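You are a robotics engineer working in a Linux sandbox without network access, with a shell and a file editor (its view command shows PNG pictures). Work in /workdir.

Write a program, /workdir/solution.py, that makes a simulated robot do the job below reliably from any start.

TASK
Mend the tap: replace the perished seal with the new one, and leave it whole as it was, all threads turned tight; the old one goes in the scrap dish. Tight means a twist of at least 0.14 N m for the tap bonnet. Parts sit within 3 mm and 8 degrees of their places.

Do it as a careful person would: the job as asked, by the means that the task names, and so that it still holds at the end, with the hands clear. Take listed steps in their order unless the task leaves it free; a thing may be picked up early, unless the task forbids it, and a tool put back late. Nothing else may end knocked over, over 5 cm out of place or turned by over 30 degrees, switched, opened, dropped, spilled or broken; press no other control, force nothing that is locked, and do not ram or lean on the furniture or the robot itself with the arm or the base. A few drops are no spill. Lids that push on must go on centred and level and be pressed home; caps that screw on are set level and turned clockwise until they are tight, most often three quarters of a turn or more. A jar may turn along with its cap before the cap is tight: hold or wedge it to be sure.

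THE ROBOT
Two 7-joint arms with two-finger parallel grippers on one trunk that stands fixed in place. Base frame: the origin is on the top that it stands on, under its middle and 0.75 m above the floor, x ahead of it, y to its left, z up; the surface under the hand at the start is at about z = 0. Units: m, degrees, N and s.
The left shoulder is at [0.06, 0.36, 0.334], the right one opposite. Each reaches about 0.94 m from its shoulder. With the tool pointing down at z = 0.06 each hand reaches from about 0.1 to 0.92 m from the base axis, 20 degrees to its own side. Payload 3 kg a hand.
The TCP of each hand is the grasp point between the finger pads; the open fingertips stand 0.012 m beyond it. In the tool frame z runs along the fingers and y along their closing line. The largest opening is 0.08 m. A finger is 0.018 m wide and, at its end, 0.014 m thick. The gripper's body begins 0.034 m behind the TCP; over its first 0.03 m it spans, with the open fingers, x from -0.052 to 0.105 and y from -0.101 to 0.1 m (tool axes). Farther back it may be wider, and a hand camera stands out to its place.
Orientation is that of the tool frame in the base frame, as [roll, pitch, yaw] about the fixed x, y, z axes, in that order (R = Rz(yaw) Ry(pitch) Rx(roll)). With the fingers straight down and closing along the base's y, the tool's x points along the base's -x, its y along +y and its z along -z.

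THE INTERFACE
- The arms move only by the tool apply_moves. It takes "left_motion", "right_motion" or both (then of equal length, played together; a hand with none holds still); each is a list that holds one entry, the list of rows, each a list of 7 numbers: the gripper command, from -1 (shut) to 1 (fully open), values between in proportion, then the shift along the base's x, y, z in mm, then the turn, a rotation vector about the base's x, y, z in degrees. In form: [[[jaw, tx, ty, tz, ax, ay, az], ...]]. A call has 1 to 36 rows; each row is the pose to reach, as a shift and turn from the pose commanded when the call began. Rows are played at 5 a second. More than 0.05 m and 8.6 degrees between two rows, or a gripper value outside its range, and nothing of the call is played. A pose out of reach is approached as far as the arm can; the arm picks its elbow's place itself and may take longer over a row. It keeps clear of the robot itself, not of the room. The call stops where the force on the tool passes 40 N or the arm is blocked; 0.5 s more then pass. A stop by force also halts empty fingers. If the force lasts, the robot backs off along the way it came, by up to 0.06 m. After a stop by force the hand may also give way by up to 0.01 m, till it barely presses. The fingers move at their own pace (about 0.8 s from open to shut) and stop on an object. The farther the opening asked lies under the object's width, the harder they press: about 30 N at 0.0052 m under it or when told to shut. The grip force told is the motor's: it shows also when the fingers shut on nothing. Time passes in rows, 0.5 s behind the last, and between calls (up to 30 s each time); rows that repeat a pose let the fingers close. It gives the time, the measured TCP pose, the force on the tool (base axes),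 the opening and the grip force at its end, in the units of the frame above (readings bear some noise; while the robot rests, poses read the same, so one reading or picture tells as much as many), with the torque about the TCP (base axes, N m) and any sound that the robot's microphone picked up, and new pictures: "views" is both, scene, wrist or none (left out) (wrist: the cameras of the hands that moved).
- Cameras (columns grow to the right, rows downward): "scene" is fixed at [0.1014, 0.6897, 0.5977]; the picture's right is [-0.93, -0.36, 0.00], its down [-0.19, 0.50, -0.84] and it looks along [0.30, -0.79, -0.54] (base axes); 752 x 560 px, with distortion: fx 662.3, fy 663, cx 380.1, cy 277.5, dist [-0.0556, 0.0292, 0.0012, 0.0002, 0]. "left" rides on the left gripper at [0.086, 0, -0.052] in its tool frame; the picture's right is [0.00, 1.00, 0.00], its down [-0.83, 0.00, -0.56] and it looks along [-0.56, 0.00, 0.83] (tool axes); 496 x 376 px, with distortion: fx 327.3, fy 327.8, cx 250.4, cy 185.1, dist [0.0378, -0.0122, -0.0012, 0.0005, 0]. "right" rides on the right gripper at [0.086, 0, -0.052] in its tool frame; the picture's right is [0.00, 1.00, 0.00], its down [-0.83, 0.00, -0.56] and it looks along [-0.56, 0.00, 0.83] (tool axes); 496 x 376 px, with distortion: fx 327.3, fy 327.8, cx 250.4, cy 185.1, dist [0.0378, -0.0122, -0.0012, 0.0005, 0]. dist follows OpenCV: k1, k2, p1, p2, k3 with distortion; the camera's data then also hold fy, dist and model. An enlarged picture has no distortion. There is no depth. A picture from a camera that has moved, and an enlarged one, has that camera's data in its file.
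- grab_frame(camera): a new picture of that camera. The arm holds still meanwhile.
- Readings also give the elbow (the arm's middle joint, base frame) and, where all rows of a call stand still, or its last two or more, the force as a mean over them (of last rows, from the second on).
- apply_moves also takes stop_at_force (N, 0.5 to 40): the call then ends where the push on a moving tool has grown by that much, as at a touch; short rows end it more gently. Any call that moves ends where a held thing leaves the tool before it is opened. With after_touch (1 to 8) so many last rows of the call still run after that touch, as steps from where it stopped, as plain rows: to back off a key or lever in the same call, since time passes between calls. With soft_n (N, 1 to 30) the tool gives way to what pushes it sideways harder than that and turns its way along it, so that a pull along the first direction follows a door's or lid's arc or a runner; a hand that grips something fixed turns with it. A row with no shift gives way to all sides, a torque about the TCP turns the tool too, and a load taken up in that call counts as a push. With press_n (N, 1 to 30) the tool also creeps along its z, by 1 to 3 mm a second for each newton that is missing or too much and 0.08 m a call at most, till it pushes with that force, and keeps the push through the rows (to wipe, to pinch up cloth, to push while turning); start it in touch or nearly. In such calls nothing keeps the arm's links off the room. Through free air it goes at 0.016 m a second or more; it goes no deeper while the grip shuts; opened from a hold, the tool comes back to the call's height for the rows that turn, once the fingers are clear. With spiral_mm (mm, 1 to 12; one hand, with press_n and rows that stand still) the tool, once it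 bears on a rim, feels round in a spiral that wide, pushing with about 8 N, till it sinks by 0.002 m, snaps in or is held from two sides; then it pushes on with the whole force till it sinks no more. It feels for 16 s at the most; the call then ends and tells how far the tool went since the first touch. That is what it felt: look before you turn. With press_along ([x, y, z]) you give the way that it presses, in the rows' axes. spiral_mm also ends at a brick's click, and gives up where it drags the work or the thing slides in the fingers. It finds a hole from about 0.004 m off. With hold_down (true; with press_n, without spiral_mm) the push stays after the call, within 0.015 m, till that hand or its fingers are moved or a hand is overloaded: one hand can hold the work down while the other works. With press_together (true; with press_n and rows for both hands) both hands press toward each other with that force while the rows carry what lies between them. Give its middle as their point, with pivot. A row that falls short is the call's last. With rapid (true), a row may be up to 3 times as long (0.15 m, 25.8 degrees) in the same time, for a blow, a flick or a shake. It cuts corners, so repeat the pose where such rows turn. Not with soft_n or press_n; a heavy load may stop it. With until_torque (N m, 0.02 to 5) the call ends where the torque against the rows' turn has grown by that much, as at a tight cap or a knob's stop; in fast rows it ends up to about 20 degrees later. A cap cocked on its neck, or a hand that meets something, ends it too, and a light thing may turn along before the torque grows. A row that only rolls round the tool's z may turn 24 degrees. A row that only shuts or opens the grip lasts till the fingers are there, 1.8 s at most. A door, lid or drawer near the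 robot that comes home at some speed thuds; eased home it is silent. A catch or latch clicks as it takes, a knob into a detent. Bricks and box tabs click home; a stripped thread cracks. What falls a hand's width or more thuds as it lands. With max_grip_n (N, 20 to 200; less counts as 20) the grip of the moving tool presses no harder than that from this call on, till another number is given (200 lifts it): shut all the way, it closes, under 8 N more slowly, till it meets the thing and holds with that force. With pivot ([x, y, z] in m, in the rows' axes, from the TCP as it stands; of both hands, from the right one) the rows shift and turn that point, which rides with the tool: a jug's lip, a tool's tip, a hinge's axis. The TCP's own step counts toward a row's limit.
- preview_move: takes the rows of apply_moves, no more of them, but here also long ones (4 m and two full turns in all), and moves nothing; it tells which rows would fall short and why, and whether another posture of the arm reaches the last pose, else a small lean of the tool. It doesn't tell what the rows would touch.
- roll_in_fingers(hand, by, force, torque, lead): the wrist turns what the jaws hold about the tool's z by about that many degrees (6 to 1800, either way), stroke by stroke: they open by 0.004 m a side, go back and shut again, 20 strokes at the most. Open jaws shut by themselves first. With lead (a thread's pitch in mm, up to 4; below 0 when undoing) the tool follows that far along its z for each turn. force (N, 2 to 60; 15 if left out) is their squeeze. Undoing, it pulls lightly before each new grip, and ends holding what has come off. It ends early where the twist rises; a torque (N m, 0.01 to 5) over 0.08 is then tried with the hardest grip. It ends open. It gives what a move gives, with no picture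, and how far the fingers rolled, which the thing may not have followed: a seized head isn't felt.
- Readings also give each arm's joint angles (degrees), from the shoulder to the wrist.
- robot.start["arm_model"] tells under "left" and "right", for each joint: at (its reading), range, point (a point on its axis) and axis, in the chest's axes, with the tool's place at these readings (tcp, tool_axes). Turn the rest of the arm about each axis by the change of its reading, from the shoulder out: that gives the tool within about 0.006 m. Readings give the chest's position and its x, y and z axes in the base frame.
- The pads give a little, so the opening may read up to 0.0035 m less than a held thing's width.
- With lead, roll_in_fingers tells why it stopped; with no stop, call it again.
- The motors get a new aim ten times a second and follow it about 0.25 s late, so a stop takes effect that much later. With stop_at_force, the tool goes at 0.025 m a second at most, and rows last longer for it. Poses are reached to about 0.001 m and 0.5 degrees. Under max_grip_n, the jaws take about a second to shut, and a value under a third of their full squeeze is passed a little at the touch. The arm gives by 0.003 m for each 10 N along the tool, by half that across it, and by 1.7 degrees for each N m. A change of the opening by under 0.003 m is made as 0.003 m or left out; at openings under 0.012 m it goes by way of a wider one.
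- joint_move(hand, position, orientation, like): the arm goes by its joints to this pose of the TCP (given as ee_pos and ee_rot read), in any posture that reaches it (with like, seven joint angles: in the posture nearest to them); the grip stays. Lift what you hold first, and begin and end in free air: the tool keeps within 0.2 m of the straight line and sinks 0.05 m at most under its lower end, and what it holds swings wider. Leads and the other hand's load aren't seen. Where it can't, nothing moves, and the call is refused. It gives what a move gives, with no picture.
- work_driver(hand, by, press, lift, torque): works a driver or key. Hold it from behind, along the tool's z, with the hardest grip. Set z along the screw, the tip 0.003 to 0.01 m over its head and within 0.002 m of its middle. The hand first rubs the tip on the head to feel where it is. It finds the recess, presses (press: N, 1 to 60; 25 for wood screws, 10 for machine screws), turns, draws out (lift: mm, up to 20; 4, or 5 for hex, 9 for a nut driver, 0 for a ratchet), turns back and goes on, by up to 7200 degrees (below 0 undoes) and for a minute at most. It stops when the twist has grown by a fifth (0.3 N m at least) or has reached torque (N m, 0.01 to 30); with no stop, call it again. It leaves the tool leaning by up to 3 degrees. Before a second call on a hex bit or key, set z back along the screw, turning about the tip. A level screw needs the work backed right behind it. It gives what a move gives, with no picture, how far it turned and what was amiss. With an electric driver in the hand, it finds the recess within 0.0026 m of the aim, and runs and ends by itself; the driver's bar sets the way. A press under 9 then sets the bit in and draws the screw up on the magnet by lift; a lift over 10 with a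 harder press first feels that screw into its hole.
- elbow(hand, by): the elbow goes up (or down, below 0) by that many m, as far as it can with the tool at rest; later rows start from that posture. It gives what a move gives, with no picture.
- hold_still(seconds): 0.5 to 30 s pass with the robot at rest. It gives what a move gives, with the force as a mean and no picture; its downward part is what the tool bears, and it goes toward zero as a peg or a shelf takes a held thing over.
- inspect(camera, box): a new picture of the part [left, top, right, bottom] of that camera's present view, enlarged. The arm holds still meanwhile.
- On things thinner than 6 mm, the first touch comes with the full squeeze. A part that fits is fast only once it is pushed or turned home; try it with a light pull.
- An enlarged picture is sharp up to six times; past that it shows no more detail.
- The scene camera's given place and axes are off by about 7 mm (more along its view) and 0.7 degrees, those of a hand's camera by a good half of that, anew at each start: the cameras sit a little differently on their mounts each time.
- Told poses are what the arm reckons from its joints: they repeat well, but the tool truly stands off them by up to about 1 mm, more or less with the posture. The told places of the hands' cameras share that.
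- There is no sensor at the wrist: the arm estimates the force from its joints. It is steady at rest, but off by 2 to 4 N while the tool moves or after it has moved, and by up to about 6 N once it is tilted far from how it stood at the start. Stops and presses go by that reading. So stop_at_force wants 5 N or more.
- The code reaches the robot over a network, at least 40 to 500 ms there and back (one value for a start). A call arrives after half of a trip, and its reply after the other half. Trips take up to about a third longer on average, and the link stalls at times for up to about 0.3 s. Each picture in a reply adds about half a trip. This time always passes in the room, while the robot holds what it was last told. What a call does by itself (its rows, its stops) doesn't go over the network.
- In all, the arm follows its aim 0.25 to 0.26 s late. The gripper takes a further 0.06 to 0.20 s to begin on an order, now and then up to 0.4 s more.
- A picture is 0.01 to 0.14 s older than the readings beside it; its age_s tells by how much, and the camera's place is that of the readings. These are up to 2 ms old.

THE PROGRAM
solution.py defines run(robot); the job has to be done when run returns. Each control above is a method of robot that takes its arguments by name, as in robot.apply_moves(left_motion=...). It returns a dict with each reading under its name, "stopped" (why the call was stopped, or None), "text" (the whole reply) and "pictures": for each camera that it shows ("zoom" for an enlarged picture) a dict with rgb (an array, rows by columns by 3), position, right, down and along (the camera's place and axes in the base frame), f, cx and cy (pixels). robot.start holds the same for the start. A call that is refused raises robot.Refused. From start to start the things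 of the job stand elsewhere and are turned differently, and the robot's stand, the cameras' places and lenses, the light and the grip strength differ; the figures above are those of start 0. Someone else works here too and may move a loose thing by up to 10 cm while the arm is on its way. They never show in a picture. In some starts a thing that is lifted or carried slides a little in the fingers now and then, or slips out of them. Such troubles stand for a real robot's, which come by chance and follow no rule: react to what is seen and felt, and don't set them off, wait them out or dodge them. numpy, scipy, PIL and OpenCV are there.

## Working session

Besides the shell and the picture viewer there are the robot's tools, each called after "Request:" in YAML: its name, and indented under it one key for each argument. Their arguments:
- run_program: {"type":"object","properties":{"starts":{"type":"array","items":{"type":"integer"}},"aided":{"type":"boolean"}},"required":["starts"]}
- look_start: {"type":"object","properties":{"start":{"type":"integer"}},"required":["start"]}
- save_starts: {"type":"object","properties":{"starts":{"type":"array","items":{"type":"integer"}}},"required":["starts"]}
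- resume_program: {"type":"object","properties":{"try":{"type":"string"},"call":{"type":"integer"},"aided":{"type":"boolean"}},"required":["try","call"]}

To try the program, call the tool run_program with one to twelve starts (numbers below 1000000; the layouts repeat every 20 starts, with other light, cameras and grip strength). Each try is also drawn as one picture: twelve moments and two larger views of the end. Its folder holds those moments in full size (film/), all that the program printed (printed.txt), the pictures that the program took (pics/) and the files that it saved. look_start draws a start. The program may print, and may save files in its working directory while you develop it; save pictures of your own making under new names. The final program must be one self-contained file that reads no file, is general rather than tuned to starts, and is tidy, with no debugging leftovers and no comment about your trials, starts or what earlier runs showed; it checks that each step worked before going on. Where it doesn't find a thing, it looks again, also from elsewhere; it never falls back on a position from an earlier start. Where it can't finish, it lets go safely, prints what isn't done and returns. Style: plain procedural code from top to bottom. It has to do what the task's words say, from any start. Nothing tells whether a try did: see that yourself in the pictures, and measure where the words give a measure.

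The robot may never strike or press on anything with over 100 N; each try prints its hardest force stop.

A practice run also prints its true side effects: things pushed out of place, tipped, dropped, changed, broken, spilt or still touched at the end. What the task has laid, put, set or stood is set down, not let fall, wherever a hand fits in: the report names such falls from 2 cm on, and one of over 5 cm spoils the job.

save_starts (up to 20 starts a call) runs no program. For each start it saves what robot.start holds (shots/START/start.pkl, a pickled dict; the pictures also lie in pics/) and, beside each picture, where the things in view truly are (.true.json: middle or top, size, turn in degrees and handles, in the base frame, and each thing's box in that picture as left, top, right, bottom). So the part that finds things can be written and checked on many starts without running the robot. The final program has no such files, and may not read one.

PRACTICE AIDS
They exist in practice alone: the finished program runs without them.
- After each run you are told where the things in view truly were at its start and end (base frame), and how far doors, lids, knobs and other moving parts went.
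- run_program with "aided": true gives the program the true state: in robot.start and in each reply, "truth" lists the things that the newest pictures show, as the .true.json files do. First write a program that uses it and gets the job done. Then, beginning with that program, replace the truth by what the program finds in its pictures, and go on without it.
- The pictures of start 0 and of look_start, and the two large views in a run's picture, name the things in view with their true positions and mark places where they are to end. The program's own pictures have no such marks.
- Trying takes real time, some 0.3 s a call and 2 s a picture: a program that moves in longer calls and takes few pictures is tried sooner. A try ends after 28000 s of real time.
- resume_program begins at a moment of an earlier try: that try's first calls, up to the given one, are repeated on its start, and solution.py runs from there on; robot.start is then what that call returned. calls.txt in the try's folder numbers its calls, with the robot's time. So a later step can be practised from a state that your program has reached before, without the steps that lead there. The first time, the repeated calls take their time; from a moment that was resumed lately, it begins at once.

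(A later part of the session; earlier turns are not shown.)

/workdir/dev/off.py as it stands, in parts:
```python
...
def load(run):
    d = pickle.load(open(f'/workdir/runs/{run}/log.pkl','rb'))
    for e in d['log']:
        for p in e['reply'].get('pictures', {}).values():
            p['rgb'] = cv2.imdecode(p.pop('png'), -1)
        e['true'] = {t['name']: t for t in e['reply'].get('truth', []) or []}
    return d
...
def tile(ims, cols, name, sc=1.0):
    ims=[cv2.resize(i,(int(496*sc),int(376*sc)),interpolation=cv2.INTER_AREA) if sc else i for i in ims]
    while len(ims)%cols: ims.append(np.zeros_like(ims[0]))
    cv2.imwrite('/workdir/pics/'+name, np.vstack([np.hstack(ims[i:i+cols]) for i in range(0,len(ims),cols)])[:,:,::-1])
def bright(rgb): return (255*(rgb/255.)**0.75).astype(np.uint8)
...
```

```bash
cd /workdir/runs; grep -B7 "tight after" 008_start1/trace.txt | cut -c1-140;  grep -B6 "tight after" 008_start0/trace.txt | cut -c1-140;  grep -B4 -A4 UNEXP 008_start2/trace.txt | cut -c1-200 | grep -v "  T"; grep -B2 "put spring" 008_start1/trace.txt | tail -3 | cut -c1-140; grep -B2 -A3 "put new" 008_start7/trace.txt | cut -c1-220;  grep -B2 -A6 "put bonnet" 008_start7/trace.txt | tail -9 | cut -c1-140
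```

```text
#130 260s roll r [0.3086, 0.0502, 0.1372] [179.9, -0.1, 14.0] F [0.4, 0.8, 1.4] Tz 0.0 o 0.0355 0.1 j [55, 8, 4, 142, -1, 30, -134]
#131 262s jaws r [0.3089, 0.0498, 0.1373] [179.9, -0.1, 13.8] F [1.7, 0.4, 2.2] Tz 0.14 o 0.0167 16.2 j [55, 8, 4, 142, -1, 30, -134]
#132 265s roll r [0.3089, 0.0497, 0.1363] [-179.8, 0.0, -166.3] F [-0.3, 0.8, 1.7] Tz 0.04 o 0.0167 16.5 j [73, 9, -14, 141, 4, 30, 42]
#133 266s jaws r [0.309, 0.0496, 0.1362] [-179.8, 0.0, -166.3] F [0.4, 0.5, 1.5] Tz 0.01 o 0.0357 0.2 j [73, 9, -14, 141, 4, 30, 42]
#134 268s roll r [0.3085, 0.0496, 0.1365] [-180.0, -0.2, 14.2] F [0.4, 0.8, 1.9] Tz 0.04 o 0.0357 0.0 j [54, 8, 4, 142, -2, 30, -134]
#135 270s jaws r [0.3085, 0.0497, 0.1366] [180.0, -0.2, 13.6] F [0.1, 1.4, 2.0] Tz 0.06 o 0.0167 16.3 j [54, 8, 4, 142, -2, 30, -134]
#136 271s roll r [0.3086, 0.0497, 0.1366] [180.0, -0.2, 3.5] F [-0.4, -0.9, 1.6] Tz 0.0 o 0.0167 16.1 j [55, 8, 4, 142, -1, 30, -124]
tight after 900
#152 275s roll l [0.3389, -0.017, 0.1378] [179.8, 0.0, 1.8] F [-3.6, 0.2, 5.8] Tz -0.14 o 0.0086 21.0 j [12, 9, 40, 144, -12, 30, -117]
#153 276s roll l [0.3389, -0.0168, 0.138] [179.8, 0.1, -8.2] F [-3.0, 0.3, 3.9] Tz 0.2 o 0.0086 21.3 j [10, 9, 42, 143, -12, 30, -126]
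#154 278s jaws l [0.3388, -0.0167, 0.1379] [179.8, 0.0, -8.1] F [1.1, 0.5, 0.2] Tz 0.04 o 0.0357 0.1 j [10, 9, 42, 143, -12, 30, -126]
#155 280s roll l [0.34, -0.0172, 0.1375] [179.9, -0.3, 172.0] F [-1.7, 1.8, 0.9] Tz -0.03 o 0.0357 0.1 j [31, 8, 22, 143, -6, 30, 49]
#156 282s jaws l [0.3393, -0.0167, 0.1374] [179.9, -0.3, 171.7] F [0.0, 2.6, 0.5] Tz 0.04 o 0.0086 20.2 j [31, 8, 22, 143, -6, 30, 49]
#157 284s roll l [0.3397, -0.0168, 0.1373] [-179.9, -0.3, 162.1] F [0.7, 0.1, 0.9] Tz 0.28 o 0.0107 19.6 j [30, 8, 23, 143, -6, 30, 39]
tight after 1080
#75 156s transfer/pick/travel r [0.3993, -0.5598, 0.3595] [179.9, 0.0, 160.2] F [-0.2, 0.6, -0.5] Tz 0.01 o 0.0338 0.1 j [-20, -29, -10, 143, -5, 66, -6]
   ! ['head pan, tilt: [1.0, 59.9]']
#76 164s transfer/pick/travel l [0.1979, -0.262, 0.337] [-180.0, -0.2, 42.3] F [0.7, 1.8, -1.2] Tz -0.13 o 0.0372 0.0 j [50, 18, 31, 97, -10, 68, -54]
   ! ['left hand out of reach, approached as far as the arm can: row 35 (row 35: the arm would meet the other arm; short by 0.015 m and 0.0 degrees)', 'head pan, tilt: [1.0, 59.9]']
UNEXPECTED None True
#78 164s transfer/pick/go l [0.1979, -0.2619, 0.3359] [-180.0, -0.2, 42.3] F [0.6, 2.0, -1.7] Tz -0.18 o 0.0372 0.0 j [50, 18, 31, 97, -10, 68, -54]
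   ! ['left hand out of reach, approached as far as the arm can: row 1 (row 1: the arm would meet the other arm; short by 0.006 m and 0.0 degrees)', 'head pan, tilt: [1.0, 59.9]']
#79 166s transfer/pick/jaws l [0.198, -0.2619, 0.3359] [-180.0, -0.2, 42.3] F [0.4, 2.0, -1.8] Tz -0.17 o 0.0 23.8 j [50, 18, 31, 97, -10, 68, -54]
#101 205s transfer/put/go r [0.3087, 0.05, 0.1388] [-179.7, 0.0, -166.0] F [0.5, 0.8, 3.7] Tz 0.05 o 0.0129 22.7 j [81, 9, -22, 141, 6, 31, 
   ! ["stopped in row 8 (right hand): the force on the tool changed by as much as was asked; the commanded pose now lies on the row's line, 
put spring [-0.3  0.  30.8]
#86 191s transfer/put/go l [0.2733, -0.0273, 0.1274] [180.0, 0.2, 163.6] F [0.3, 0.5, -0.3] Tz -0.14 o 0.0057 32.0 j [21, 6, 39, 149, -9, 26, 52]
   ! ["stopped in row 14 (left hand): the force on the tool changed by as much as was asked; the commanded pose now lies on the row's line, as far along as the tool got"]
put new seal [ 0.3  0.7 12.4]
#87 192s transfer/release/jaws l [0.2733, -0.0273, 0.1274] [180.0, 0.2, 163.6] F [0.3, 0.5, -0.4] Tz -0.15 o 0.0338 0.0 j [21, 6, 39, 149, -9, 26, 52]
#88 194s transfer/release/go l [0.2729, -0.0276, 0.1779] [-179.9, 0.3, 163.6] F [2.1, 0.3, -0.5] Tz -0.11 o 0.0338 0.1 j [21, -4, 41, 148, 4, 34, 42]
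   T done new seal bonnet [0.357, 0.081, 0.041] y-103.0 t0; spring [0.325, -0.192, 0.016] y-145.0 t0; old seal [0.253, 0.146, 0.032] y4.0 t0; new seal [0.272, -0.028, 0.098] y99.0 t0
#114 242s put/go l [0.2732, -0.0281, 0.1516] [-179.8, -0.1, 163.8] F [0.5, 0.8, 3.0] Tz -0.02 o 0.0086 31.7 j [19, 2, 42, 148, -2, 30, 46]
   ! ["stopped in row 16 (left hand): the force on the tool changed by as much as was asked; the commanded pose now lies on the row's line, 
put bonnet [ 0.2 -0.1  5.6]
engage at -16.0 orig -99.0
#115 245s roll l [0.2735, -0.0285, 0.1455] [179.9, 0.0, -16.6] F [0.6, 1.1, 5.2] Tz 0.06 o 0.0086 31.8 j [12, 3, 48, 148, -5, 29, -132]
#116 246s jaws l [0.2727, -0.0279, 0.1442] [179.9, 0.0, -16.1] F [0.7, 0.7, 1.4] Tz -0.09 o 0.0356 0.1 j [12, 4, 48, 148, -5, 29, -131]
#117 249s roll l [0.2731, -0.0276, 0.1445] [179.8, -0.2, 164.0] F [0.1, 0.4, 1.4] Tz -0.04 o 0.0356 0.1 j [24, 3, 37, 148, -4, 30, 48]
#118 252s jaws l [0.273, -0.0282, 0.1444] [179.9, -0.1, 163.7] F [-0.1, 0.6, 0.7] Tz -0.07 o 0.0086 21.9 j [24, 3, 37, 148, -4, 30, 48]
#119 255s roll l [0.2722, -0.0282, 0.1433] [179.8, 0.1, -16.4] F [-1.1, 0.2, 6.9] Tz -0.03 o 0.0086 22.7 j [14, 4, 47, 149, -5, 29, -132]
```

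```bash
cd /workdir && ls && ls dev runs | head -100 && cat dev/p1_motion.py
```

```text
dev
pics
runs
shots
solution.py
start0
dev:
base.py
dbg.py
e1.py
e2.py
e3.py
e4.py
e5.py
e6.py
mont.py
off.py
p1_motion.py
p2_survey.py
t_survey.py

runs:
002_start0
003_start0
004_start0
005_start0
006_start10
006_start11
006_start13
006_start14
006_start16
006_start18
006_start2
006_start3
006_start4
006_start6
007_start1
007_start3
007_start5
007_start7
008_start0
008_start1
008_start13
008_start16
008_start18
008_start2
008_start3
008_start4
008_start6
008_start7
008_start8
008_start9
import cv2
import numpy as np
from scipy.ndimage import map_coordinates
from scipy.optimize import least_squares
from scipy.spatial.transform import Rotation

HANDS = ("left", "right")
SIDE = {"left": 1, "right": -1}
OTHER = {"left": "right", "right": "left"}
X, Y, Z = np.eye(3)

arms = {}
world = {}


# ---------------------------------------------------------------- geometry

def unit(v):
    return v / max(np.linalg.norm(v), 1e-12)


def turn(axis, degrees=1.0):
    return cv2.Rodrigues(np.radians(degrees) * np.asarray(axis, float))[0]


def turn_between(a, b):
    """The rotation vector (degrees, base axes) that takes frame a to frame b."""
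    return Rotation.from_matrix(b @ a.T).as_rotvec(degrees=True)


def wrap(angle, period=360):
    return (angle + period / 2) % period - period / 2


def heading(v):
    return np.degrees(np.arctan2(v[1], v[0]))


def downward(yaw, lean=0.0):
    """A tool frame with the fingers down; a positive lean raises the camera's side."""
    return turn(Z, yaw) @ turn(Y, lean) @ np.diag([-1.0, 1.0, -1.0])


def yaw_of(frame):
    return heading(frame[:, 1]) - 90


def at_height(p, z):
    return np.array([p[0], p[1], z])


# ---------------------------------------------------------------- the arms

def chain(hand, joints):
    """The tool's place and frame, and each joint's point and axis, at these joint angles."""
    model = arms[hand]["model"]
    frame, origin, points, axes = np.eye(3), world["chest"], [], []
    for axis, point, angle in zip(model["axis"], model["point"], joints - model["at"]):
        points.append(origin + frame @ point)
        axes.append(frame @ axis)
        frame = frame @ turn(axis, angle)
        origin = points[-1] - frame @ point
    return origin + frame @ model["tcp"], frame @ model["tool_axes"].T, np.array(points), np.array(axes)


def middle_yaw(hand, p):
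    """The tool's yaw over p with the last joint in the middle of its range."""
    model = arms[hand]["model"]
    return heading(p - model["point"][0]) + SIDE[hand] * model["range"][6].mean()


def posture(hand, p, frame):
    """Elbow-up joint angles for a tool pose and their least distance from a limit (degrees)."""
    model = arms[hand]["model"]
    low, high = model["range"].T
    middle = (low + high) / 2
    joints = np.array([-SIDE[hand] * heading(p - model["point"][0]), 15, 0, 130, 0, 40,
                       middle[6] + SIDE[hand] * wrap(yaw_of(frame) - middle_yaw(hand, p))])
    freedom = np.array([1, 1, 0.3, 1, 1, 1, 1])
    for _ in range(30):
        tcp, tool, points, axes = chain(hand, joints)
        error = np.r_[p - tcp, 0.3 * np.radians(turn_between(tool, frame))]
        if np.linalg.norm(error) < 0.001:
            joints[6] = middle[6] + wrap(joints[6] - middle[6])
            return joints, np.minimum(joints - low, high - joints).min()
        jacobian = np.vstack([np.cross(axes, tcp - points).T, 0.3 * axes.T]) * freedom
        step = np.degrees(freedom * (jacobian.T @ np.linalg.solve(jacobian @ jacobian.T + 2e-4 * np.eye(6), error)))
        joints = joints + step * min(1, 20 / np.abs(step).max())
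    return joints, -90.0


def take_in(reply):
    """Keep the readings of a reply."""
    for hand in HANDS:
        arms[hand].update(p=np.array(reply[hand + "_ee_pos"]),
                          frame=Rotation.from_euler("xyz", reply[hand + "_ee_rot"], degrees=True).as_matrix(),
                          force=np.array(reply[hand + "_ft_force"]), torque=np.array(reply[hand + "_wrist_torque"]),
                          opening=reply[hand + "_opening"], joints=np.array(reply[hand + "_joint angles"]))
    return reply


def rows_for(hand, poses):
    arm = arms[hand]
    p0, frame0 = arm["aim"]
    return [[[arm["jaw"], *(1000 * (p - p0)).tolist(), *turn_between(frame0, frame).tolist()] for p, frame in poses]]


def play(robot, paths, **options):
    """Play a list of poses for each hand in paths. Returns the last reply."""
    for first in range(0, len(next(iter(paths.values()))), 36):
        motions = {hand + "_motion": rows_for(hand, poses[first:first + 36]) for hand, poses in paths.items()}
        reply = take_in(robot.apply_moves(**motions, **options))
        reply["short"] = "out of reach" in reply["text"]
        diverted = reply["stopped"] or reply["short"] or "soft_n" in options or "press_n" in options
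        for hand, poses in paths.items():
            arm = arms[hand]
            arm["aim"] = (arm["p"], arm["frame"]) if diverted else poses[first:first + 36][-1]
        if reply["stopped"] or reply["short"]:
            break
    return reply


def line(hand, start, end, step=0.035, rows=1):
    """Poses from start to end, eased at both ends, turning the way that the last joint allows."""
    (p0, frame0), (p1, frame1) = start, end
    yaw0, yaw1 = (middle_yaw(hand, p) + wrap(yaw_of(frame) - middle_yaw(hand, p)) for p, frame in (start, end))
    lean = turn_between(turn(Z, -yaw0) @ frame0, turn(Z, -yaw1) @ frame1)
    count = max(rows, int(1.3 * max(np.linalg.norm(p1 - p0) / step, (abs(yaw1 - yaw0) + np.linalg.norm(lean)) / 8.4)) + 1)
    shares = np.arange(1, count + 1) / count
    shares -= 0.3 * np.sin(2 * np.pi * shares) / (2 * np.pi)
    return [(p0 + s * (p1 - p0), turn(Z, yaw0 + s * (yaw1 - yaw0)) @ turn(lean, s) @ turn(Z, -yaw0) @ frame0)
            for s in shares]


def go(robot, hand, p, frame=None, step=0.035, **options):
    start = arms[hand]["aim"]
    return play(robot, {hand: line(hand, start, (p, start[1] if frame is None else frame), step)}, **options)


def go_both(robot, ends, **options):
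    count = max(len(line(hand, arms[hand]["aim"], ends[hand])) for hand in ends)
    return play(robot, {hand: line(hand, arms[hand]["aim"], ends[hand], rows=count) for hand in ends}, **options)


def settle(robot, hand, p, frame):
    """Trim away what the arm is still off this pose."""
    arm = arms[hand]
    for _ in range(3):
        shift, twist = p - arm["p"], turn_between(arm["frame"], frame)
        if np.linalg.norm(shift[:2]) < 0.0003 and np.linalg.norm(twist) < 0.35:
            break
        play(robot, {hand: [(arm["aim"][0] + 0.6 * shift, turn(twist, 0.6) @ arm["aim"][1])]})


def begin(robot):
    world.clear()
    world["chest"] = np.array(robot.start["chest position"])
    for hand in HANDS:
        arms[hand] = {"jaw": 1.0, "model": {key: np.array(value) for key, value in robot.start["arm_model"][hand].items()}}
    take_in(robot.start)
    for hand in HANDS:
        arms[hand]["aim"] = arms[hand]["p"], arms[hand]["frame"]
```

```bash
cd /workdir && cat dev/p2_survey.py && cat dev/e6.py && cat dev/dbg.py && cat dev/off.py && cat dev/mont.py
```

```text
# ---------------------------------------------------------------- pictures

TRAY_Z = 0.005
CELL = 0.002
GRID = np.stack(np.meshgrid(np.arange(0.02, 0.72, CELL), np.arange(-0.56, 0.56, CELL), [TRAY_Z], indexing="ij"), -1)[:, :, 0]
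TRAY_TINT = np.array([-0.32, -0.225])


def view_of(hand, picture):
    """A picture with its camera's data and the tool's pose."""
    return {"hand": hand, "rgb": picture["rgb"], "position": np.array(picture["position"]),
            "axes": np.column_stack([picture["right"], picture["down"], picture["along"]]),
            "focal": np.array([picture["f"], picture.get("fy", picture["f"])]),
            "centre": np.array([picture["cx"], picture["cy"]]), "dist": np.array(picture.get("dist", np.zeros(5)))}


def camera_of(view, mount=None):
    """Where the camera truly is, given how it sits on its mount."""
    mount = arms[view["hand"]].get("mount", np.zeros(6)) if mount is None else mount
    return view["position"] + view["axes"] @ mount[:3], view["axes"] @ turn(mount[3:])


def project(view, points, mount=None):
    position, axes = camera_of(view, mount)
    local = (points - position) @ axes
    depth = np.maximum(local[..., 2], 1e-3)
    x, y = local[..., 0] / depth, local[..., 1] / depth
    k1, k2, p1, p2, k3 = view["dist"]
    r2 = np.minimum(x * x + y * y, 1.5)
    gain = 1 + r2 * (k1 + r2 * (k2 + r2 * k3)) + np.clip(2 * p1 * y + 2 * p2 * x, -0.1, 0.1)
    return view["centre"] + view["focal"] * np.stack([x * gain + p2 * r2, y * gain + p1 * r2], -1)


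def on_level(view, pixel, z):
    """The point at height z that a pixel shows."""
    position, axes = camera_of(view)
    bent = (np.asarray(pixel, float) - view["centre"]) / view["focal"]
    ray = axes @ np.r_[cv2.undistortPoints(bent.reshape(1, 1, 2), np.eye(3), view["dist"]).ravel(), 1]
    return position + ray * (z - position[2]) / min(ray[2], -0.01)


def tints(view, blur=1.0):
    """Log red/green, log blue/green and log brightness."""
    logs = np.log(cv2.GaussianBlur(view["rgb"].astype(np.float32), (0, 0), blur) + 4)
    cast = arms[view["hand"]].get("cast", (0, 0))
    return np.dstack([logs[..., 0] - logs[..., 1] - cast[0], logs[..., 2] - logs[..., 1] - cast[1], logs[..., 1]]).astype(np.float32)


def coloured(tint, colour):
    red, blue = tint[..., 0], tint[..., 1]
    if colour == "green":
        return (red < -0.17) & (blue < -0.08)
    if colour == "wood":
        return (red > -0.08) & (red < 0.2) & (blue < -0.16)
    if colour == "grey":
        return (np.abs(red) < 0.15) & (np.abs(blue) < 0.13)
    if colour == "blue":
        return (blue - red > 0.45) & (blue > 0.05)
    return (red > 0.5) & (blue > -0.2)


def blobs(mask, least):
    """The mask's connected patches, largest first."""
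    count, labels, stats, _ = cv2.connectedComponentsWithStats(mask.astype(np.uint8))
    return [labels == i for i in sorted(range(1, count), key=lambda i: -stats[i, 4]) if stats[i, 4] >= least]


def opened(mask, size):
    return cv2.morphologyEx(mask.astype(np.uint8), cv2.MORPH_OPEN, cv2.getStructuringElement(cv2.MORPH_ELLIPSE, (size, size))) > 0


def middle_of(mask):
    return np.argwhere(mask).mean(0)[::-1]


def rectangle(mask):
    """Middle, length, width and heading of the rectangle round some cells of the plan."""
    middle, size, angle = cv2.minAreaRect((1000 * GRID[mask][:, :2]).astype(np.float32))
    return {"p": np.r_[middle, 0] / 1000, "size": np.sort(size)[::-1] / 1000, "yaw": angle + 90 * (size[0] < size[1])}


def inset(box, points):
    """How far points lie inside a rectangle."""
    local = ((points - box["p"]) @ turn(Z, box["yaw"]))[..., :2]
    return (box["size"] / 2 - np.abs(local)).min(-1)


def plan_of(views):
    """The tints of the bench as seen from above, each cell from the camera most nearly over it."""
    plan, nearest = np.full(GRID.shape, np.nan, np.float32), np.full(GRID.shape[:2], np.inf)
    rough = np.zeros(GRID.shape[:2], bool)
    for view in views:
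        pixels = project(view, GRID).astype(np.float32)
        height, width = view["rgb"].shape[:2]
        distance = np.linalg.norm(GRID - view["position"], axis=-1)
        better = (pixels > 1).all(-1) & (pixels < (width - 2, 0.75 * height)).all(-1) & (distance < nearest)
        seen = cv2.remap(tints(view, 0.8), pixels, None, cv2.INTER_LINEAR, borderMode=cv2.BORDER_REPLICATE)
        dips = cv2.morphologyEx(seen[..., 2], cv2.MORPH_BLACKHAT, np.ones((9, 9), np.uint8))
        plan[better], nearest[better], rough[better] = seen[better], distance[better], dips[better] > 0.11
    return plan, rough


def read_bench(views):
    """Find the tray, the tap, the dish and the leaflet in overhead views."""
    for view in views:
        if "cast" not in arms[view["hand"]]:
            tint = tints(view)
            green = (tint[..., 0] < -0.22) & (tint[..., 1] < 0)
            if green.sum() > 1000:
                arms[view["hand"]]["cast"] = np.median(tint[green][:, :2], 0) - TRAY_TINT
    plan, rough = plan_of(views)
    green, grey = opened(coloured(plan, "green"), 3), coloured(plan, "grey")
    found = {}
    for patch in blobs(green, 0.03 / CELL ** 2)[:1]:
        tray = found["tray"] = rectangle(patch)
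        found["flat"] = patch & ~rough
        found["clutter"] = GRID[(inset(tray, GRID) > -0.002) & (rough | grey) & ~coloured(plan, "blue")][::3]
        handles = [on_level(view, middle_of(red), 0.14) for view in views for red in blobs(coloured(tints(view), "red"), 60)]
        metal = cv2.morphologyEx(grey.astype(np.uint8), cv2.MORPH_CLOSE, np.ones((3, 3), np.uint8)) > 0
        for thing in blobs(opened((metal | coloured(plan, "red")) & (inset(tray, GRID) > -0.01), 7), 0.005 / CELL ** 2):
            box = rectangle(thing)
            over = sorted((p for p in handles if inset(box, p) > 0.02), key=lambda p: -inset(box, p))
            if over:
                found["tap"] = {"p": at_height(over[0], 0), "yaw": wrap(box["yaw"] - 90, 180)}
            elif np.abs(box["size"] - (0.1, 0.08)).max() < 0.025:
                found["dish"] = box
        for thing in blobs(opened(grey & (inset(tray, GRID) < -0.004) & (GRID[..., 0] > tray["p"][0]), 5), 0.002 / CELL ** 2)[:1]:
            columns = np.flatnonzero(thing.any(0))
            found["leaflet"] = GRID[thing.argmax(0)[columns], columns][::5]
    return found

PARTS = {"bonnet": dict(height=0.072, grip=0.059, width=0.009, radius=0.018, seat=0.087),
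         "spring": dict(height=0.022, grip=0.021, width=0.014, radius=0.007, seat=0.087),
         "old seal": dict(height=0.046, grip=0.040, width=0.008, radius=0.010, seat=0.075),
         "new seal": dict(height=0.046, grip=0.040, width=0.008, radius=0.010, seat=0.075)}
NAMES = {"bonnet": "tap bonnet", "spring": "tap spring", "old seal": "perished seal", "new seal": "new seal"}

def lattice(xs, ys, zs):
    return np.stack(np.meshgrid(xs, ys, zs), -1).reshape(-1, 3)

def column(p, radius, low, high):
    angles, zs = np.meshgrid(np.linspace(0, 2 * np.pi, 12, endpoint=False), np.linspace(low, high, 6))
    return np.column_stack([p[0] + radius * np.cos(angles.ravel()), p[1] + radius * np.sin(angles.ravel()), zs.ravel()])

def obstacles(near):
    tap = world["tap"]
    points = [tap["p"] + lattice([0.045, 0.05], np.linspace(-0.033, 0.033, 7), np.linspace(0.02, 0.093, 6)) @ turn(Z, tap["yaw"]).T,
              column([0.03, 0], 0.05, 0, 0.1), column([0.02, 0], 0.025, 0.1, 0.5)]
    for hand in HANDS:
        points.append(column(arms[hand]["model"]["point"][0], 0.1, 0, 0.4))
    if np.linalg.norm((near - tap["p"])[:2]) > 0.03:
        points.append(column(tap["p"], 0.018, 0.05, 0.125))
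    for name, p in world["parts"].items():
        if np.linalg.norm((near - p)[:2]) > 0.01:
            points.append(column(p, PARTS[name]["radius"], p[2], p[2] + PARTS[name]["height"]))
    if "leaflet" in world:
        points += [world["leaflet"] + (0.5 * z, 0, z) for z in np.linspace(0, 0.265, 14)]
    return np.vstack(points)

BOXES = np.array([[[-0.052, -0.101, -0.13], [0.04, 0.101, -0.034]], [[0.03, -0.02, -0.11], [0.108, 0.02, -0.032]],
                  [[-0.06, -0.06, -0.3], [0.06, 0.06, -0.1]], [[-0.01, -0.035, -0.04], [0.01, 0.035, 0.012]]])

def room(points, p, frame):
    local = ((points - p) @ frame)[:, None]
    gaps = np.maximum(BOXES[:, 0] - local, local - BOXES[:, 1])
    return (np.linalg.norm(np.maximum(gaps, 0), axis=-1) + np.minimum(gaps.max(-1), 0)).min()

def best_frame(hand, p, yaws=None):
    points = obstacles(p)
    m = middle_yaw(hand, p)
    best = (-1e9, None)
    for yaw in (m + np.arange(-120, 121, 15) if yaws is None else yaws):
        frame = downward(yaw)
        margin = posture(hand, p, frame)[1]
        score = min(room(points, p, frame) / 0.03, margin / 20, 1) - 0.001 * abs(wrap(yaw - m - SIDE[hand] * 30))
        if score > best[0]:
            best = (score, frame)
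    return best

def free_spot(hand, name):
    space = cv2.distanceTransform(world["flat"].astype(np.uint8), cv2.DIST_L2, 5) * CELL
    cells = GRID[::8, ::8][space[::8, ::8] > PARTS[name]["radius"] + 0.012]
    best = (-1e9, None)
    for p in cells:
        d = np.linalg.norm((p - world["tap"]["p"])[:2])
        apart = min([np.linalg.norm((p - q)[:2]) for n, q in world["parts"].items() if n != name] + [d])
        tcp = p + Z * PARTS[name]["grip"]
        margin = posture(hand, tcp, downward(middle_yaw(hand, tcp)))[1]
        score = min(apart / 0.13, margin / 20, 1) - 0.5 * d
        if score > best[0]:
            score = min(score, best_frame(hand, tcp)[0] - 0.5 * d)
            if score > best[0]:
                best = (score, p)
    return best[1]

def rest(hand):
    return np.array([0.40, SIDE[hand] * 0.56, 0.36]), downward(SIDE[hand] * 20)

def travel(robot, hand, p, frame, step=0.035):
    other = OTHER[hand]
    if np.linalg.norm(arms[other]["p"] - rest(other)[0]) > 0.02:
        a = arms[other]["aim"]; up = (at_height(a[0], max(a[0][2], 0.33)), a[1])
        play(robot, {other: line(other, a, up) + line(other, up, rest(other))})
    a = arms[hand]["aim"]
    top = max(a[0][2], p[2], 0.2)
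    way = [a, (at_height(a[0], top), a[1]), (at_height(p, top), frame), (p, frame)]
    r = play(robot, {hand: sum((line(hand, s, e, step) for s, e in zip(way, way[1:])), [])})
    check(robot, hand, r)

def check(robot, hand, r):
    if r["stopped"] and "left the tool" in r["stopped"]:
        print("SLIPPED at", arms[hand]["p"], r["time"])
        snap(robot, "slip"); robot.hold_still(seconds=3); snap(robot, "slip+3")
        arms[hand]["jaw"] = 1.0
        go(robot, hand, arms[hand]["p"] + [0.03, 0, 0.15], downward(0, 25), views="both"); tell("after")
        raise RuntimeError("slip")
    if r["stopped"] or r["short"]:
        print("UNEXPECTED", r["stopped"], r["short"])

def tell(tag):
    print("   T", tag, "; ".join(f"{n} {TRUE[k]['centre']} y{TRUE[k]['yaw']} t{TRUE[k]['tilt']}" for n, k in NAMES.items() if k in TRUE))

def snap(robot, tag):
    robot.grab_frame(camera="scene"); tell(tag)

def zoom(robot, hand, P, rad, tag):
    pic = robot.start["pictures"][hand]
    axes = arms[hand]["frame"] @ np.array([[0, 1, 0], [-0.828, 0, -0.561], [-0.561, 0, 0.828]]).T
    x, y, z = (P - arms[hand]["p"] - arms[hand]["frame"] @ [0.086, 0, -0.052]) @ axes
    H, W = pic["rgb"].shape[:2]
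    hh = min(H / 2, rad / z * pic["f"]); hw = hh * W / H
    u = np.clip(pic["cx"] + pic["f"] * x / z, hw, W - hw); v = np.clip(pic["cy"] + pic["f"] * y / z, hh, H - hh)
    r = robot.inspect(camera=hand, box=[int(u - hw), int(v - hh), int(u + hw), int(v + hh)])
    robot.log[-1]["tag"] = tag
    if tag.startswith("held"):
        t = TRUE[NAMES[tag[5:]]]
        print("   H", tag, (1000 * (np.array(t["centre"]) - arms[hand]["p"]) @ arms[hand]["frame"]).round(1), "tilt", t["tilt"])
    else:
        tell(tag)

def true_foot(name):
    return np.array(TRUE[NAMES[name]]["centre"]) - Z * PARTS[name]["height"] / 2

def jaws(robot, hand, width, **options):
    arms[hand]["jaw"] = width / 0.04 - 1
    return play(robot, {hand: [arms[hand]["aim"]] * (4 if options else 1)}, **options)

def pick(robot, hand, name, yaws=None):
    part = PARTS[name]
    arms[hand]["jaw"] = -0.1
    for _ in range(3):
        p = true_foot(name) + Z * part["grip"]
        score, frame = best_frame(hand, p, yaws)
        travel(robot, hand, p + 0.045 * Z, frame)
        zoom(robot, hand, true_foot(name) + Z * part["height"] / 2, 0.04, "pick " + name)
        if np.linalg.norm(true_foot(name) + Z * part["grip"] - p) < 0.003: break
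        print("MOVED", name)
    go(robot, hand, true_foot(name) + Z * part["grip"], step=0.012)
    jaws(robot, hand, 0, soft_n=4, max_grip_n=40)
    world["parts"].pop(name, None)

def lift(robot, hand, name):
    r = go(robot, hand, arms[hand]["aim"][0] + 0.06 * Z, step=0.012)
    check(robot, hand, r)
    zoom(robot, hand, arms[hand]["p"] - Z * (PARTS[name]["grip"] - PARTS[name]["height"] / 2), 0.035, "held " + name)

def put(robot, hand, name, foot, yaws=None):
    part = PARTS[name]
    p = foot + Z * part["grip"]
    score, frame = best_frame(hand, p, yaws)
    travel(robot, hand, p + 0.06 * Z, frame, 0.025)
    zoom(robot, hand, foot + 0.01 * Z, 0.04, "target " + name)
    zoom(robot, hand, arms[hand]["p"] - Z * (PARTS[name]["grip"] - PARTS[name]["height"] / 2), 0.035, "held " + name)
    check(robot, hand, go(robot, hand, p + 0.04 * Z, step=0.01))
    r = go(robot, hand, p - 0.003 * Z, step=0.003, stop_at_force=6)
    print("put", name, (1000 * (arms[hand]["p"] - p)).round(1))
    if r["stopped"] and "left the tool" in r["stopped"]: check(robot, hand, r)

def release(robot, hand, name, foot):
    jaws(robot, hand, 0.034)
    go(robot, hand, arms[hand]["aim"][0] + 0.05 * Z, step=0.015)
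    zoom(robot, hand, foot + Z * PARTS[name]["height"] / 2, 0.04, "done " + name)
    if foot[2] < 0.05: world["parts"][name] = foot

def roll(robot, hand, by, rise=0.0, **options):
    p, frame = arms[hand]["aim"]
    n = int(abs(by) / 20.1) + 1
    return play(robot, {hand: [(p + Z * rise * k / n, turn(Z, by * k / n) @ frame) for k in range(1, n + 1)]}, **options)

def job(robot):
    begin(robot)
    go_both(robot, {h: (at_height(arms[h]['p'], max(arms[h]['p'][2], 0.33)), downward(0)) for h in HANDS})
    r = go_both(robot, {h: (np.array([0.36, SIDE[h]*0.17, 0.50]), downward(0, 30)) for h in HANDS}, views='wrist')
    world.update(read_bench([view_of(h, r["pictures"][h]) for h in HANDS]))
    world["parts"] = {"new seal": true_foot("new seal")}
    tap = true_foot("bonnet"); yaw = TRUE["tap bonnet"]["yaw"]
    main = max(HANDS, key=lambda h: posture(h, tap, downward(middle_yaw(h, tap)))[1])
    m = middle_yaw(main, tap)
    y0 = m - 30 + wrap(yaw - m + 30, 180)
    pick(robot, main, "bonnet", [y0])
    tap = true_foot("bonnet")
    done = 0; stroke = m + 90 - y0
    while True:
        stroke = min(stroke, 1100 - done)
        roll(robot, main, stroke, stroke / 360 * 0.002); done += stroke
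        if done >= 1099: break
        jaws(robot, main, 0.036); roll(robot, main, -180); jaws(robot, main, 0, soft_n=4); stroke = 180
    r = go(robot, main, arms[main]["aim"][0] + 0.004 * Z, step=0.001, stop_at_force=6)
    if r["stopped"]: raise RuntimeError("not free")
    lift(robot, main, "bonnet")
    spot = free_spot(main, "bonnet"); put(robot, main, "bonnet", spot); release(robot, main, "bonnet", spot)
    def transfer(name, foot, hand=None):
        if hand is None:
            hand = max(HANDS, key=lambda h: min(best_frame(h, q + Z * PARTS[name]["grip"])[0] for q in (true_foot(name), foot)) + 0.3 * (h == world["last"]))
        world["last"] = hand
        pick(robot, hand, name); lift(robot, hand, name); put(robot, hand, name, foot); release(robot, hand, name, foot)
    for n in ("spring", "old seal"):
        TRUE.setdefault(NAMES[n], dict(centre=[tap[0], tap[1], 0.098], yaw=0, tilt=0))
    transfer("spring", free_spot(main, "spring"), main)
    transfer("old seal", at_height(world["dish"]["p"], 0.009))
    transfer("new seal", at_height(tap, 0.075))
    transfer("spring", at_height(tap, 0.087))
    yb = TRUE["tap bonnet"]["yaw"]
    pick(robot, main, "bonnet", [yb, yb + 180]); lift(robot, main, "bonnet")
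    put(robot, main, "bonnet", at_height(tap, 0.087), [m + 90])
    print("engage at", TRUE["tap bonnet"]["yaw"], "orig", yaw)
    for s in range(9):
        if s < 5:
            roll(robot, main, -180, -0.001, **({"press_n": 6} if s < 2 else {}))
        else:
            for k in range(18):
                roll(robot, main, -10, -0.001 / 18)
                if arms[main]["opening"] > 0.0094: break
            if arms[main]["opening"] > 0.0094: break
        jaws(robot, main, 0.036); roll(robot, main, 180); jaws(robot, main, 0, soft_n=4, max_grip_n=20)
    print("tight after", 180 * s + 10 * k)
    release(robot, main, "bonnet", tap)
    go(robot, main, at_height(tap, 0.3))

def run(robot):
    try:
        job(robot)
    except RuntimeError as e:
        print("gave up", e)

# ======== development only
import pickle as _pk, time as _tm
class Spy:
    def __init__(s, robot):
        s.r = robot; s.start = robot.start; s.Refused = robot.Refused; s.log = []; s.n = 0; s.t0=_tm.time()
    def __getattr__(s, name):
        f = getattr(s.r, name)
        def call(**kw):
            import inspect as _in
            r = f(**kw); s.n += 1
            who = '/'.join(fr.function for fr in _in.stack(0)[1:9][::-1] if fr.function not in ('_run_module_as_main','_run_code','job','run','main','<module>','play','_run','<dictcomp>','<listcomp>'))
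            s.log.append(dict(n=s.n, name=name, who=who, kw=kw, reply={k:({c:dict(p) for c,p in v.items()} if k=='pictures' else v) for k,v in r.items()}, arms={h:{k:v for k,v in a.items() if k not in('model','views')} for h,a in arms.items()}))
            if r.get('truth'): TRUE.update({t['name']: t for t in r['truth']})
            hs = [h for h in HANDS if h+'_motion' in kw or kw.get('hand')==h]
            if 'time' in r and hs:
                for h in hs:
                    print(f"#{s.n} {r['time']:.0f}s {who} {h[0]}", r[h+'_ee_pos'], r[h+'_ee_rot'], 'F', r[h+'_ft_force'], 'Tz', r[h+'_wrist_torque'][2], 'o', r[h+'_opening'], r[h+'_grasp_force'], 'j', [round(a) for a in r[h+'_joint angles']])
                extra = [l[:300] for l in r['text'].split('\n') if not l.startswith(('left_','right_','chest','time','truth')) and 'joints allow' not in l]
                if extra: print('   !', extra)
            elif name=='preview_move': print(f"#{s.n} preview", r['text'][:300].replace('\n',' | '))
            return r
        return call
    def save(s):
        for e in s.log:
            for p in e['reply'].get('pictures', {}).values():
                p['png'] = cv2.imencode('.png', p.pop('rgb'))[1]
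        _pk.dump(dict(start=s.start, log=s.log), open('log.pkl','wb'))
        print('real s', round(_tm.time()-s.t0), 'cpu', round(_tm.process_time()))
TRUE = {}
_run = run
def run(robot):
    s = Spy(robot)
    TRUE.update({t['name']: t for t in robot.start.get('truth', [])})
    import io, sys, contextlib
    buf = io.StringIO()
    try:
        with contextlib.redirect_stdout(buf):
            _run(s)
    finally:
        open('trace.txt','w').write(buf.getvalue())
        print('\n'.join([l for l in buf.getvalue().split('\n') if l and not l.startswith(('#','   '))][-8:])[-700:])
        s.save()
import pickle, glob, types, sys, time, os
import numpy as np, cv2
def load(run):
    d = pickle.load(open(f'/workdir/runs/{run}/log.pkl','rb'))
    for e in d['log']:
        for p in e['reply'].get('pictures', {}).values():
            p['rgb'] = cv2.imdecode(p.pop('png'), -1)
        e['true'] = {t['name']: t for t in e['reply'].get('truth', []) or []}
    return d
def runs(pat):
    return sorted((os.path.basename(p) for p in glob.glob(f'/workdir/runs/{pat}') if os.path.exists(p+'/log.pkl')), key=lambda s:(s[:3], int(s.split('start')[1])))
def tile(ims, cols, name, sc=1.0):
    ims=[cv2.resize(i,(int(496*sc),int(376*sc)),interpolation=cv2.INTER_AREA) if sc else i for i in ims]
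    while len(ims)%cols: ims.append(np.zeros_like(ims[0]))
    cv2.imwrite('/workdir/pics/'+name, np.vstack([np.hstack(ims[i:i+cols]) for i in range(0,len(ims),cols)])[:,:,::-1])
def bright(rgb): return (255*(rgb/255.)**0.75).astype(np.uint8)
np.set_printoptions(precision=4, suppress=True, linewidth=200)
#!/usr/bin/env python3
import sys, cv2, numpy as np, os
args=sys.argv[1:]
out=args.pop(0); cols=3; rot=False; sc=1.0; gam=0.7
while args[0].startswith('-'):
    a=args.pop(0)
    if a=='-r': rot=True
    elif a.startswith('-c'): cols=int(a[2:])
    elif a.startswith('-s'): sc=float(a[2:])
    elif a.startswith('-g'): gam=float(a[2:])
ims=[]
W,H=int(496*sc),int(376*sc)
for f in args:
    im=cv2.imread(f)
    im=cv2.resize(im,(W,H),interpolation=cv2.INTER_AREA if im.shape[1]>W else cv2.INTER_CUBIC)
    if rot: im=im[::-1,::-1].copy()
    im=(255*(im/255.)**gam).astype(np.uint8)
    p=f.split('/')
    lab=(p[-3] if len(p)>2 and p[-2] in('pics','film') else '')+' '+p[-1]
    cv2.putText(im,lab,(3,13),0,0.42,(0,255,255),1)
    ims.append(im)
while len(ims)%cols: ims.append(np.zeros_like(ims[0]))
cv2.imwrite('/workdir/pics/'+out,np.vstack([np.hstack(ims[i:i+cols]) for i in range(0,len(ims),cols)]))
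```

```bash
cd /workdir && cat > dev/t_show.py <<'EOF'
import sys; sys.path.insert(0,'dev')
from off import *
d=load(sys.argv[1])
ims=[]
for e in d['log']:
    if 'tag' in e:
        im=bright(e['reply']['pictures']['zoom']['rgb'])[::-1,::-1].copy()
        cv2.putText(im,f"{e['n']} {e['tag']}",(3,20),0,0.7,(255,255,0),2)
        ims.append(im)
print(len(ims))
tile(ims,6,'show.png',0.62)
EOF
python3 dev/t_show.py 008_start0
```

```text
30
```

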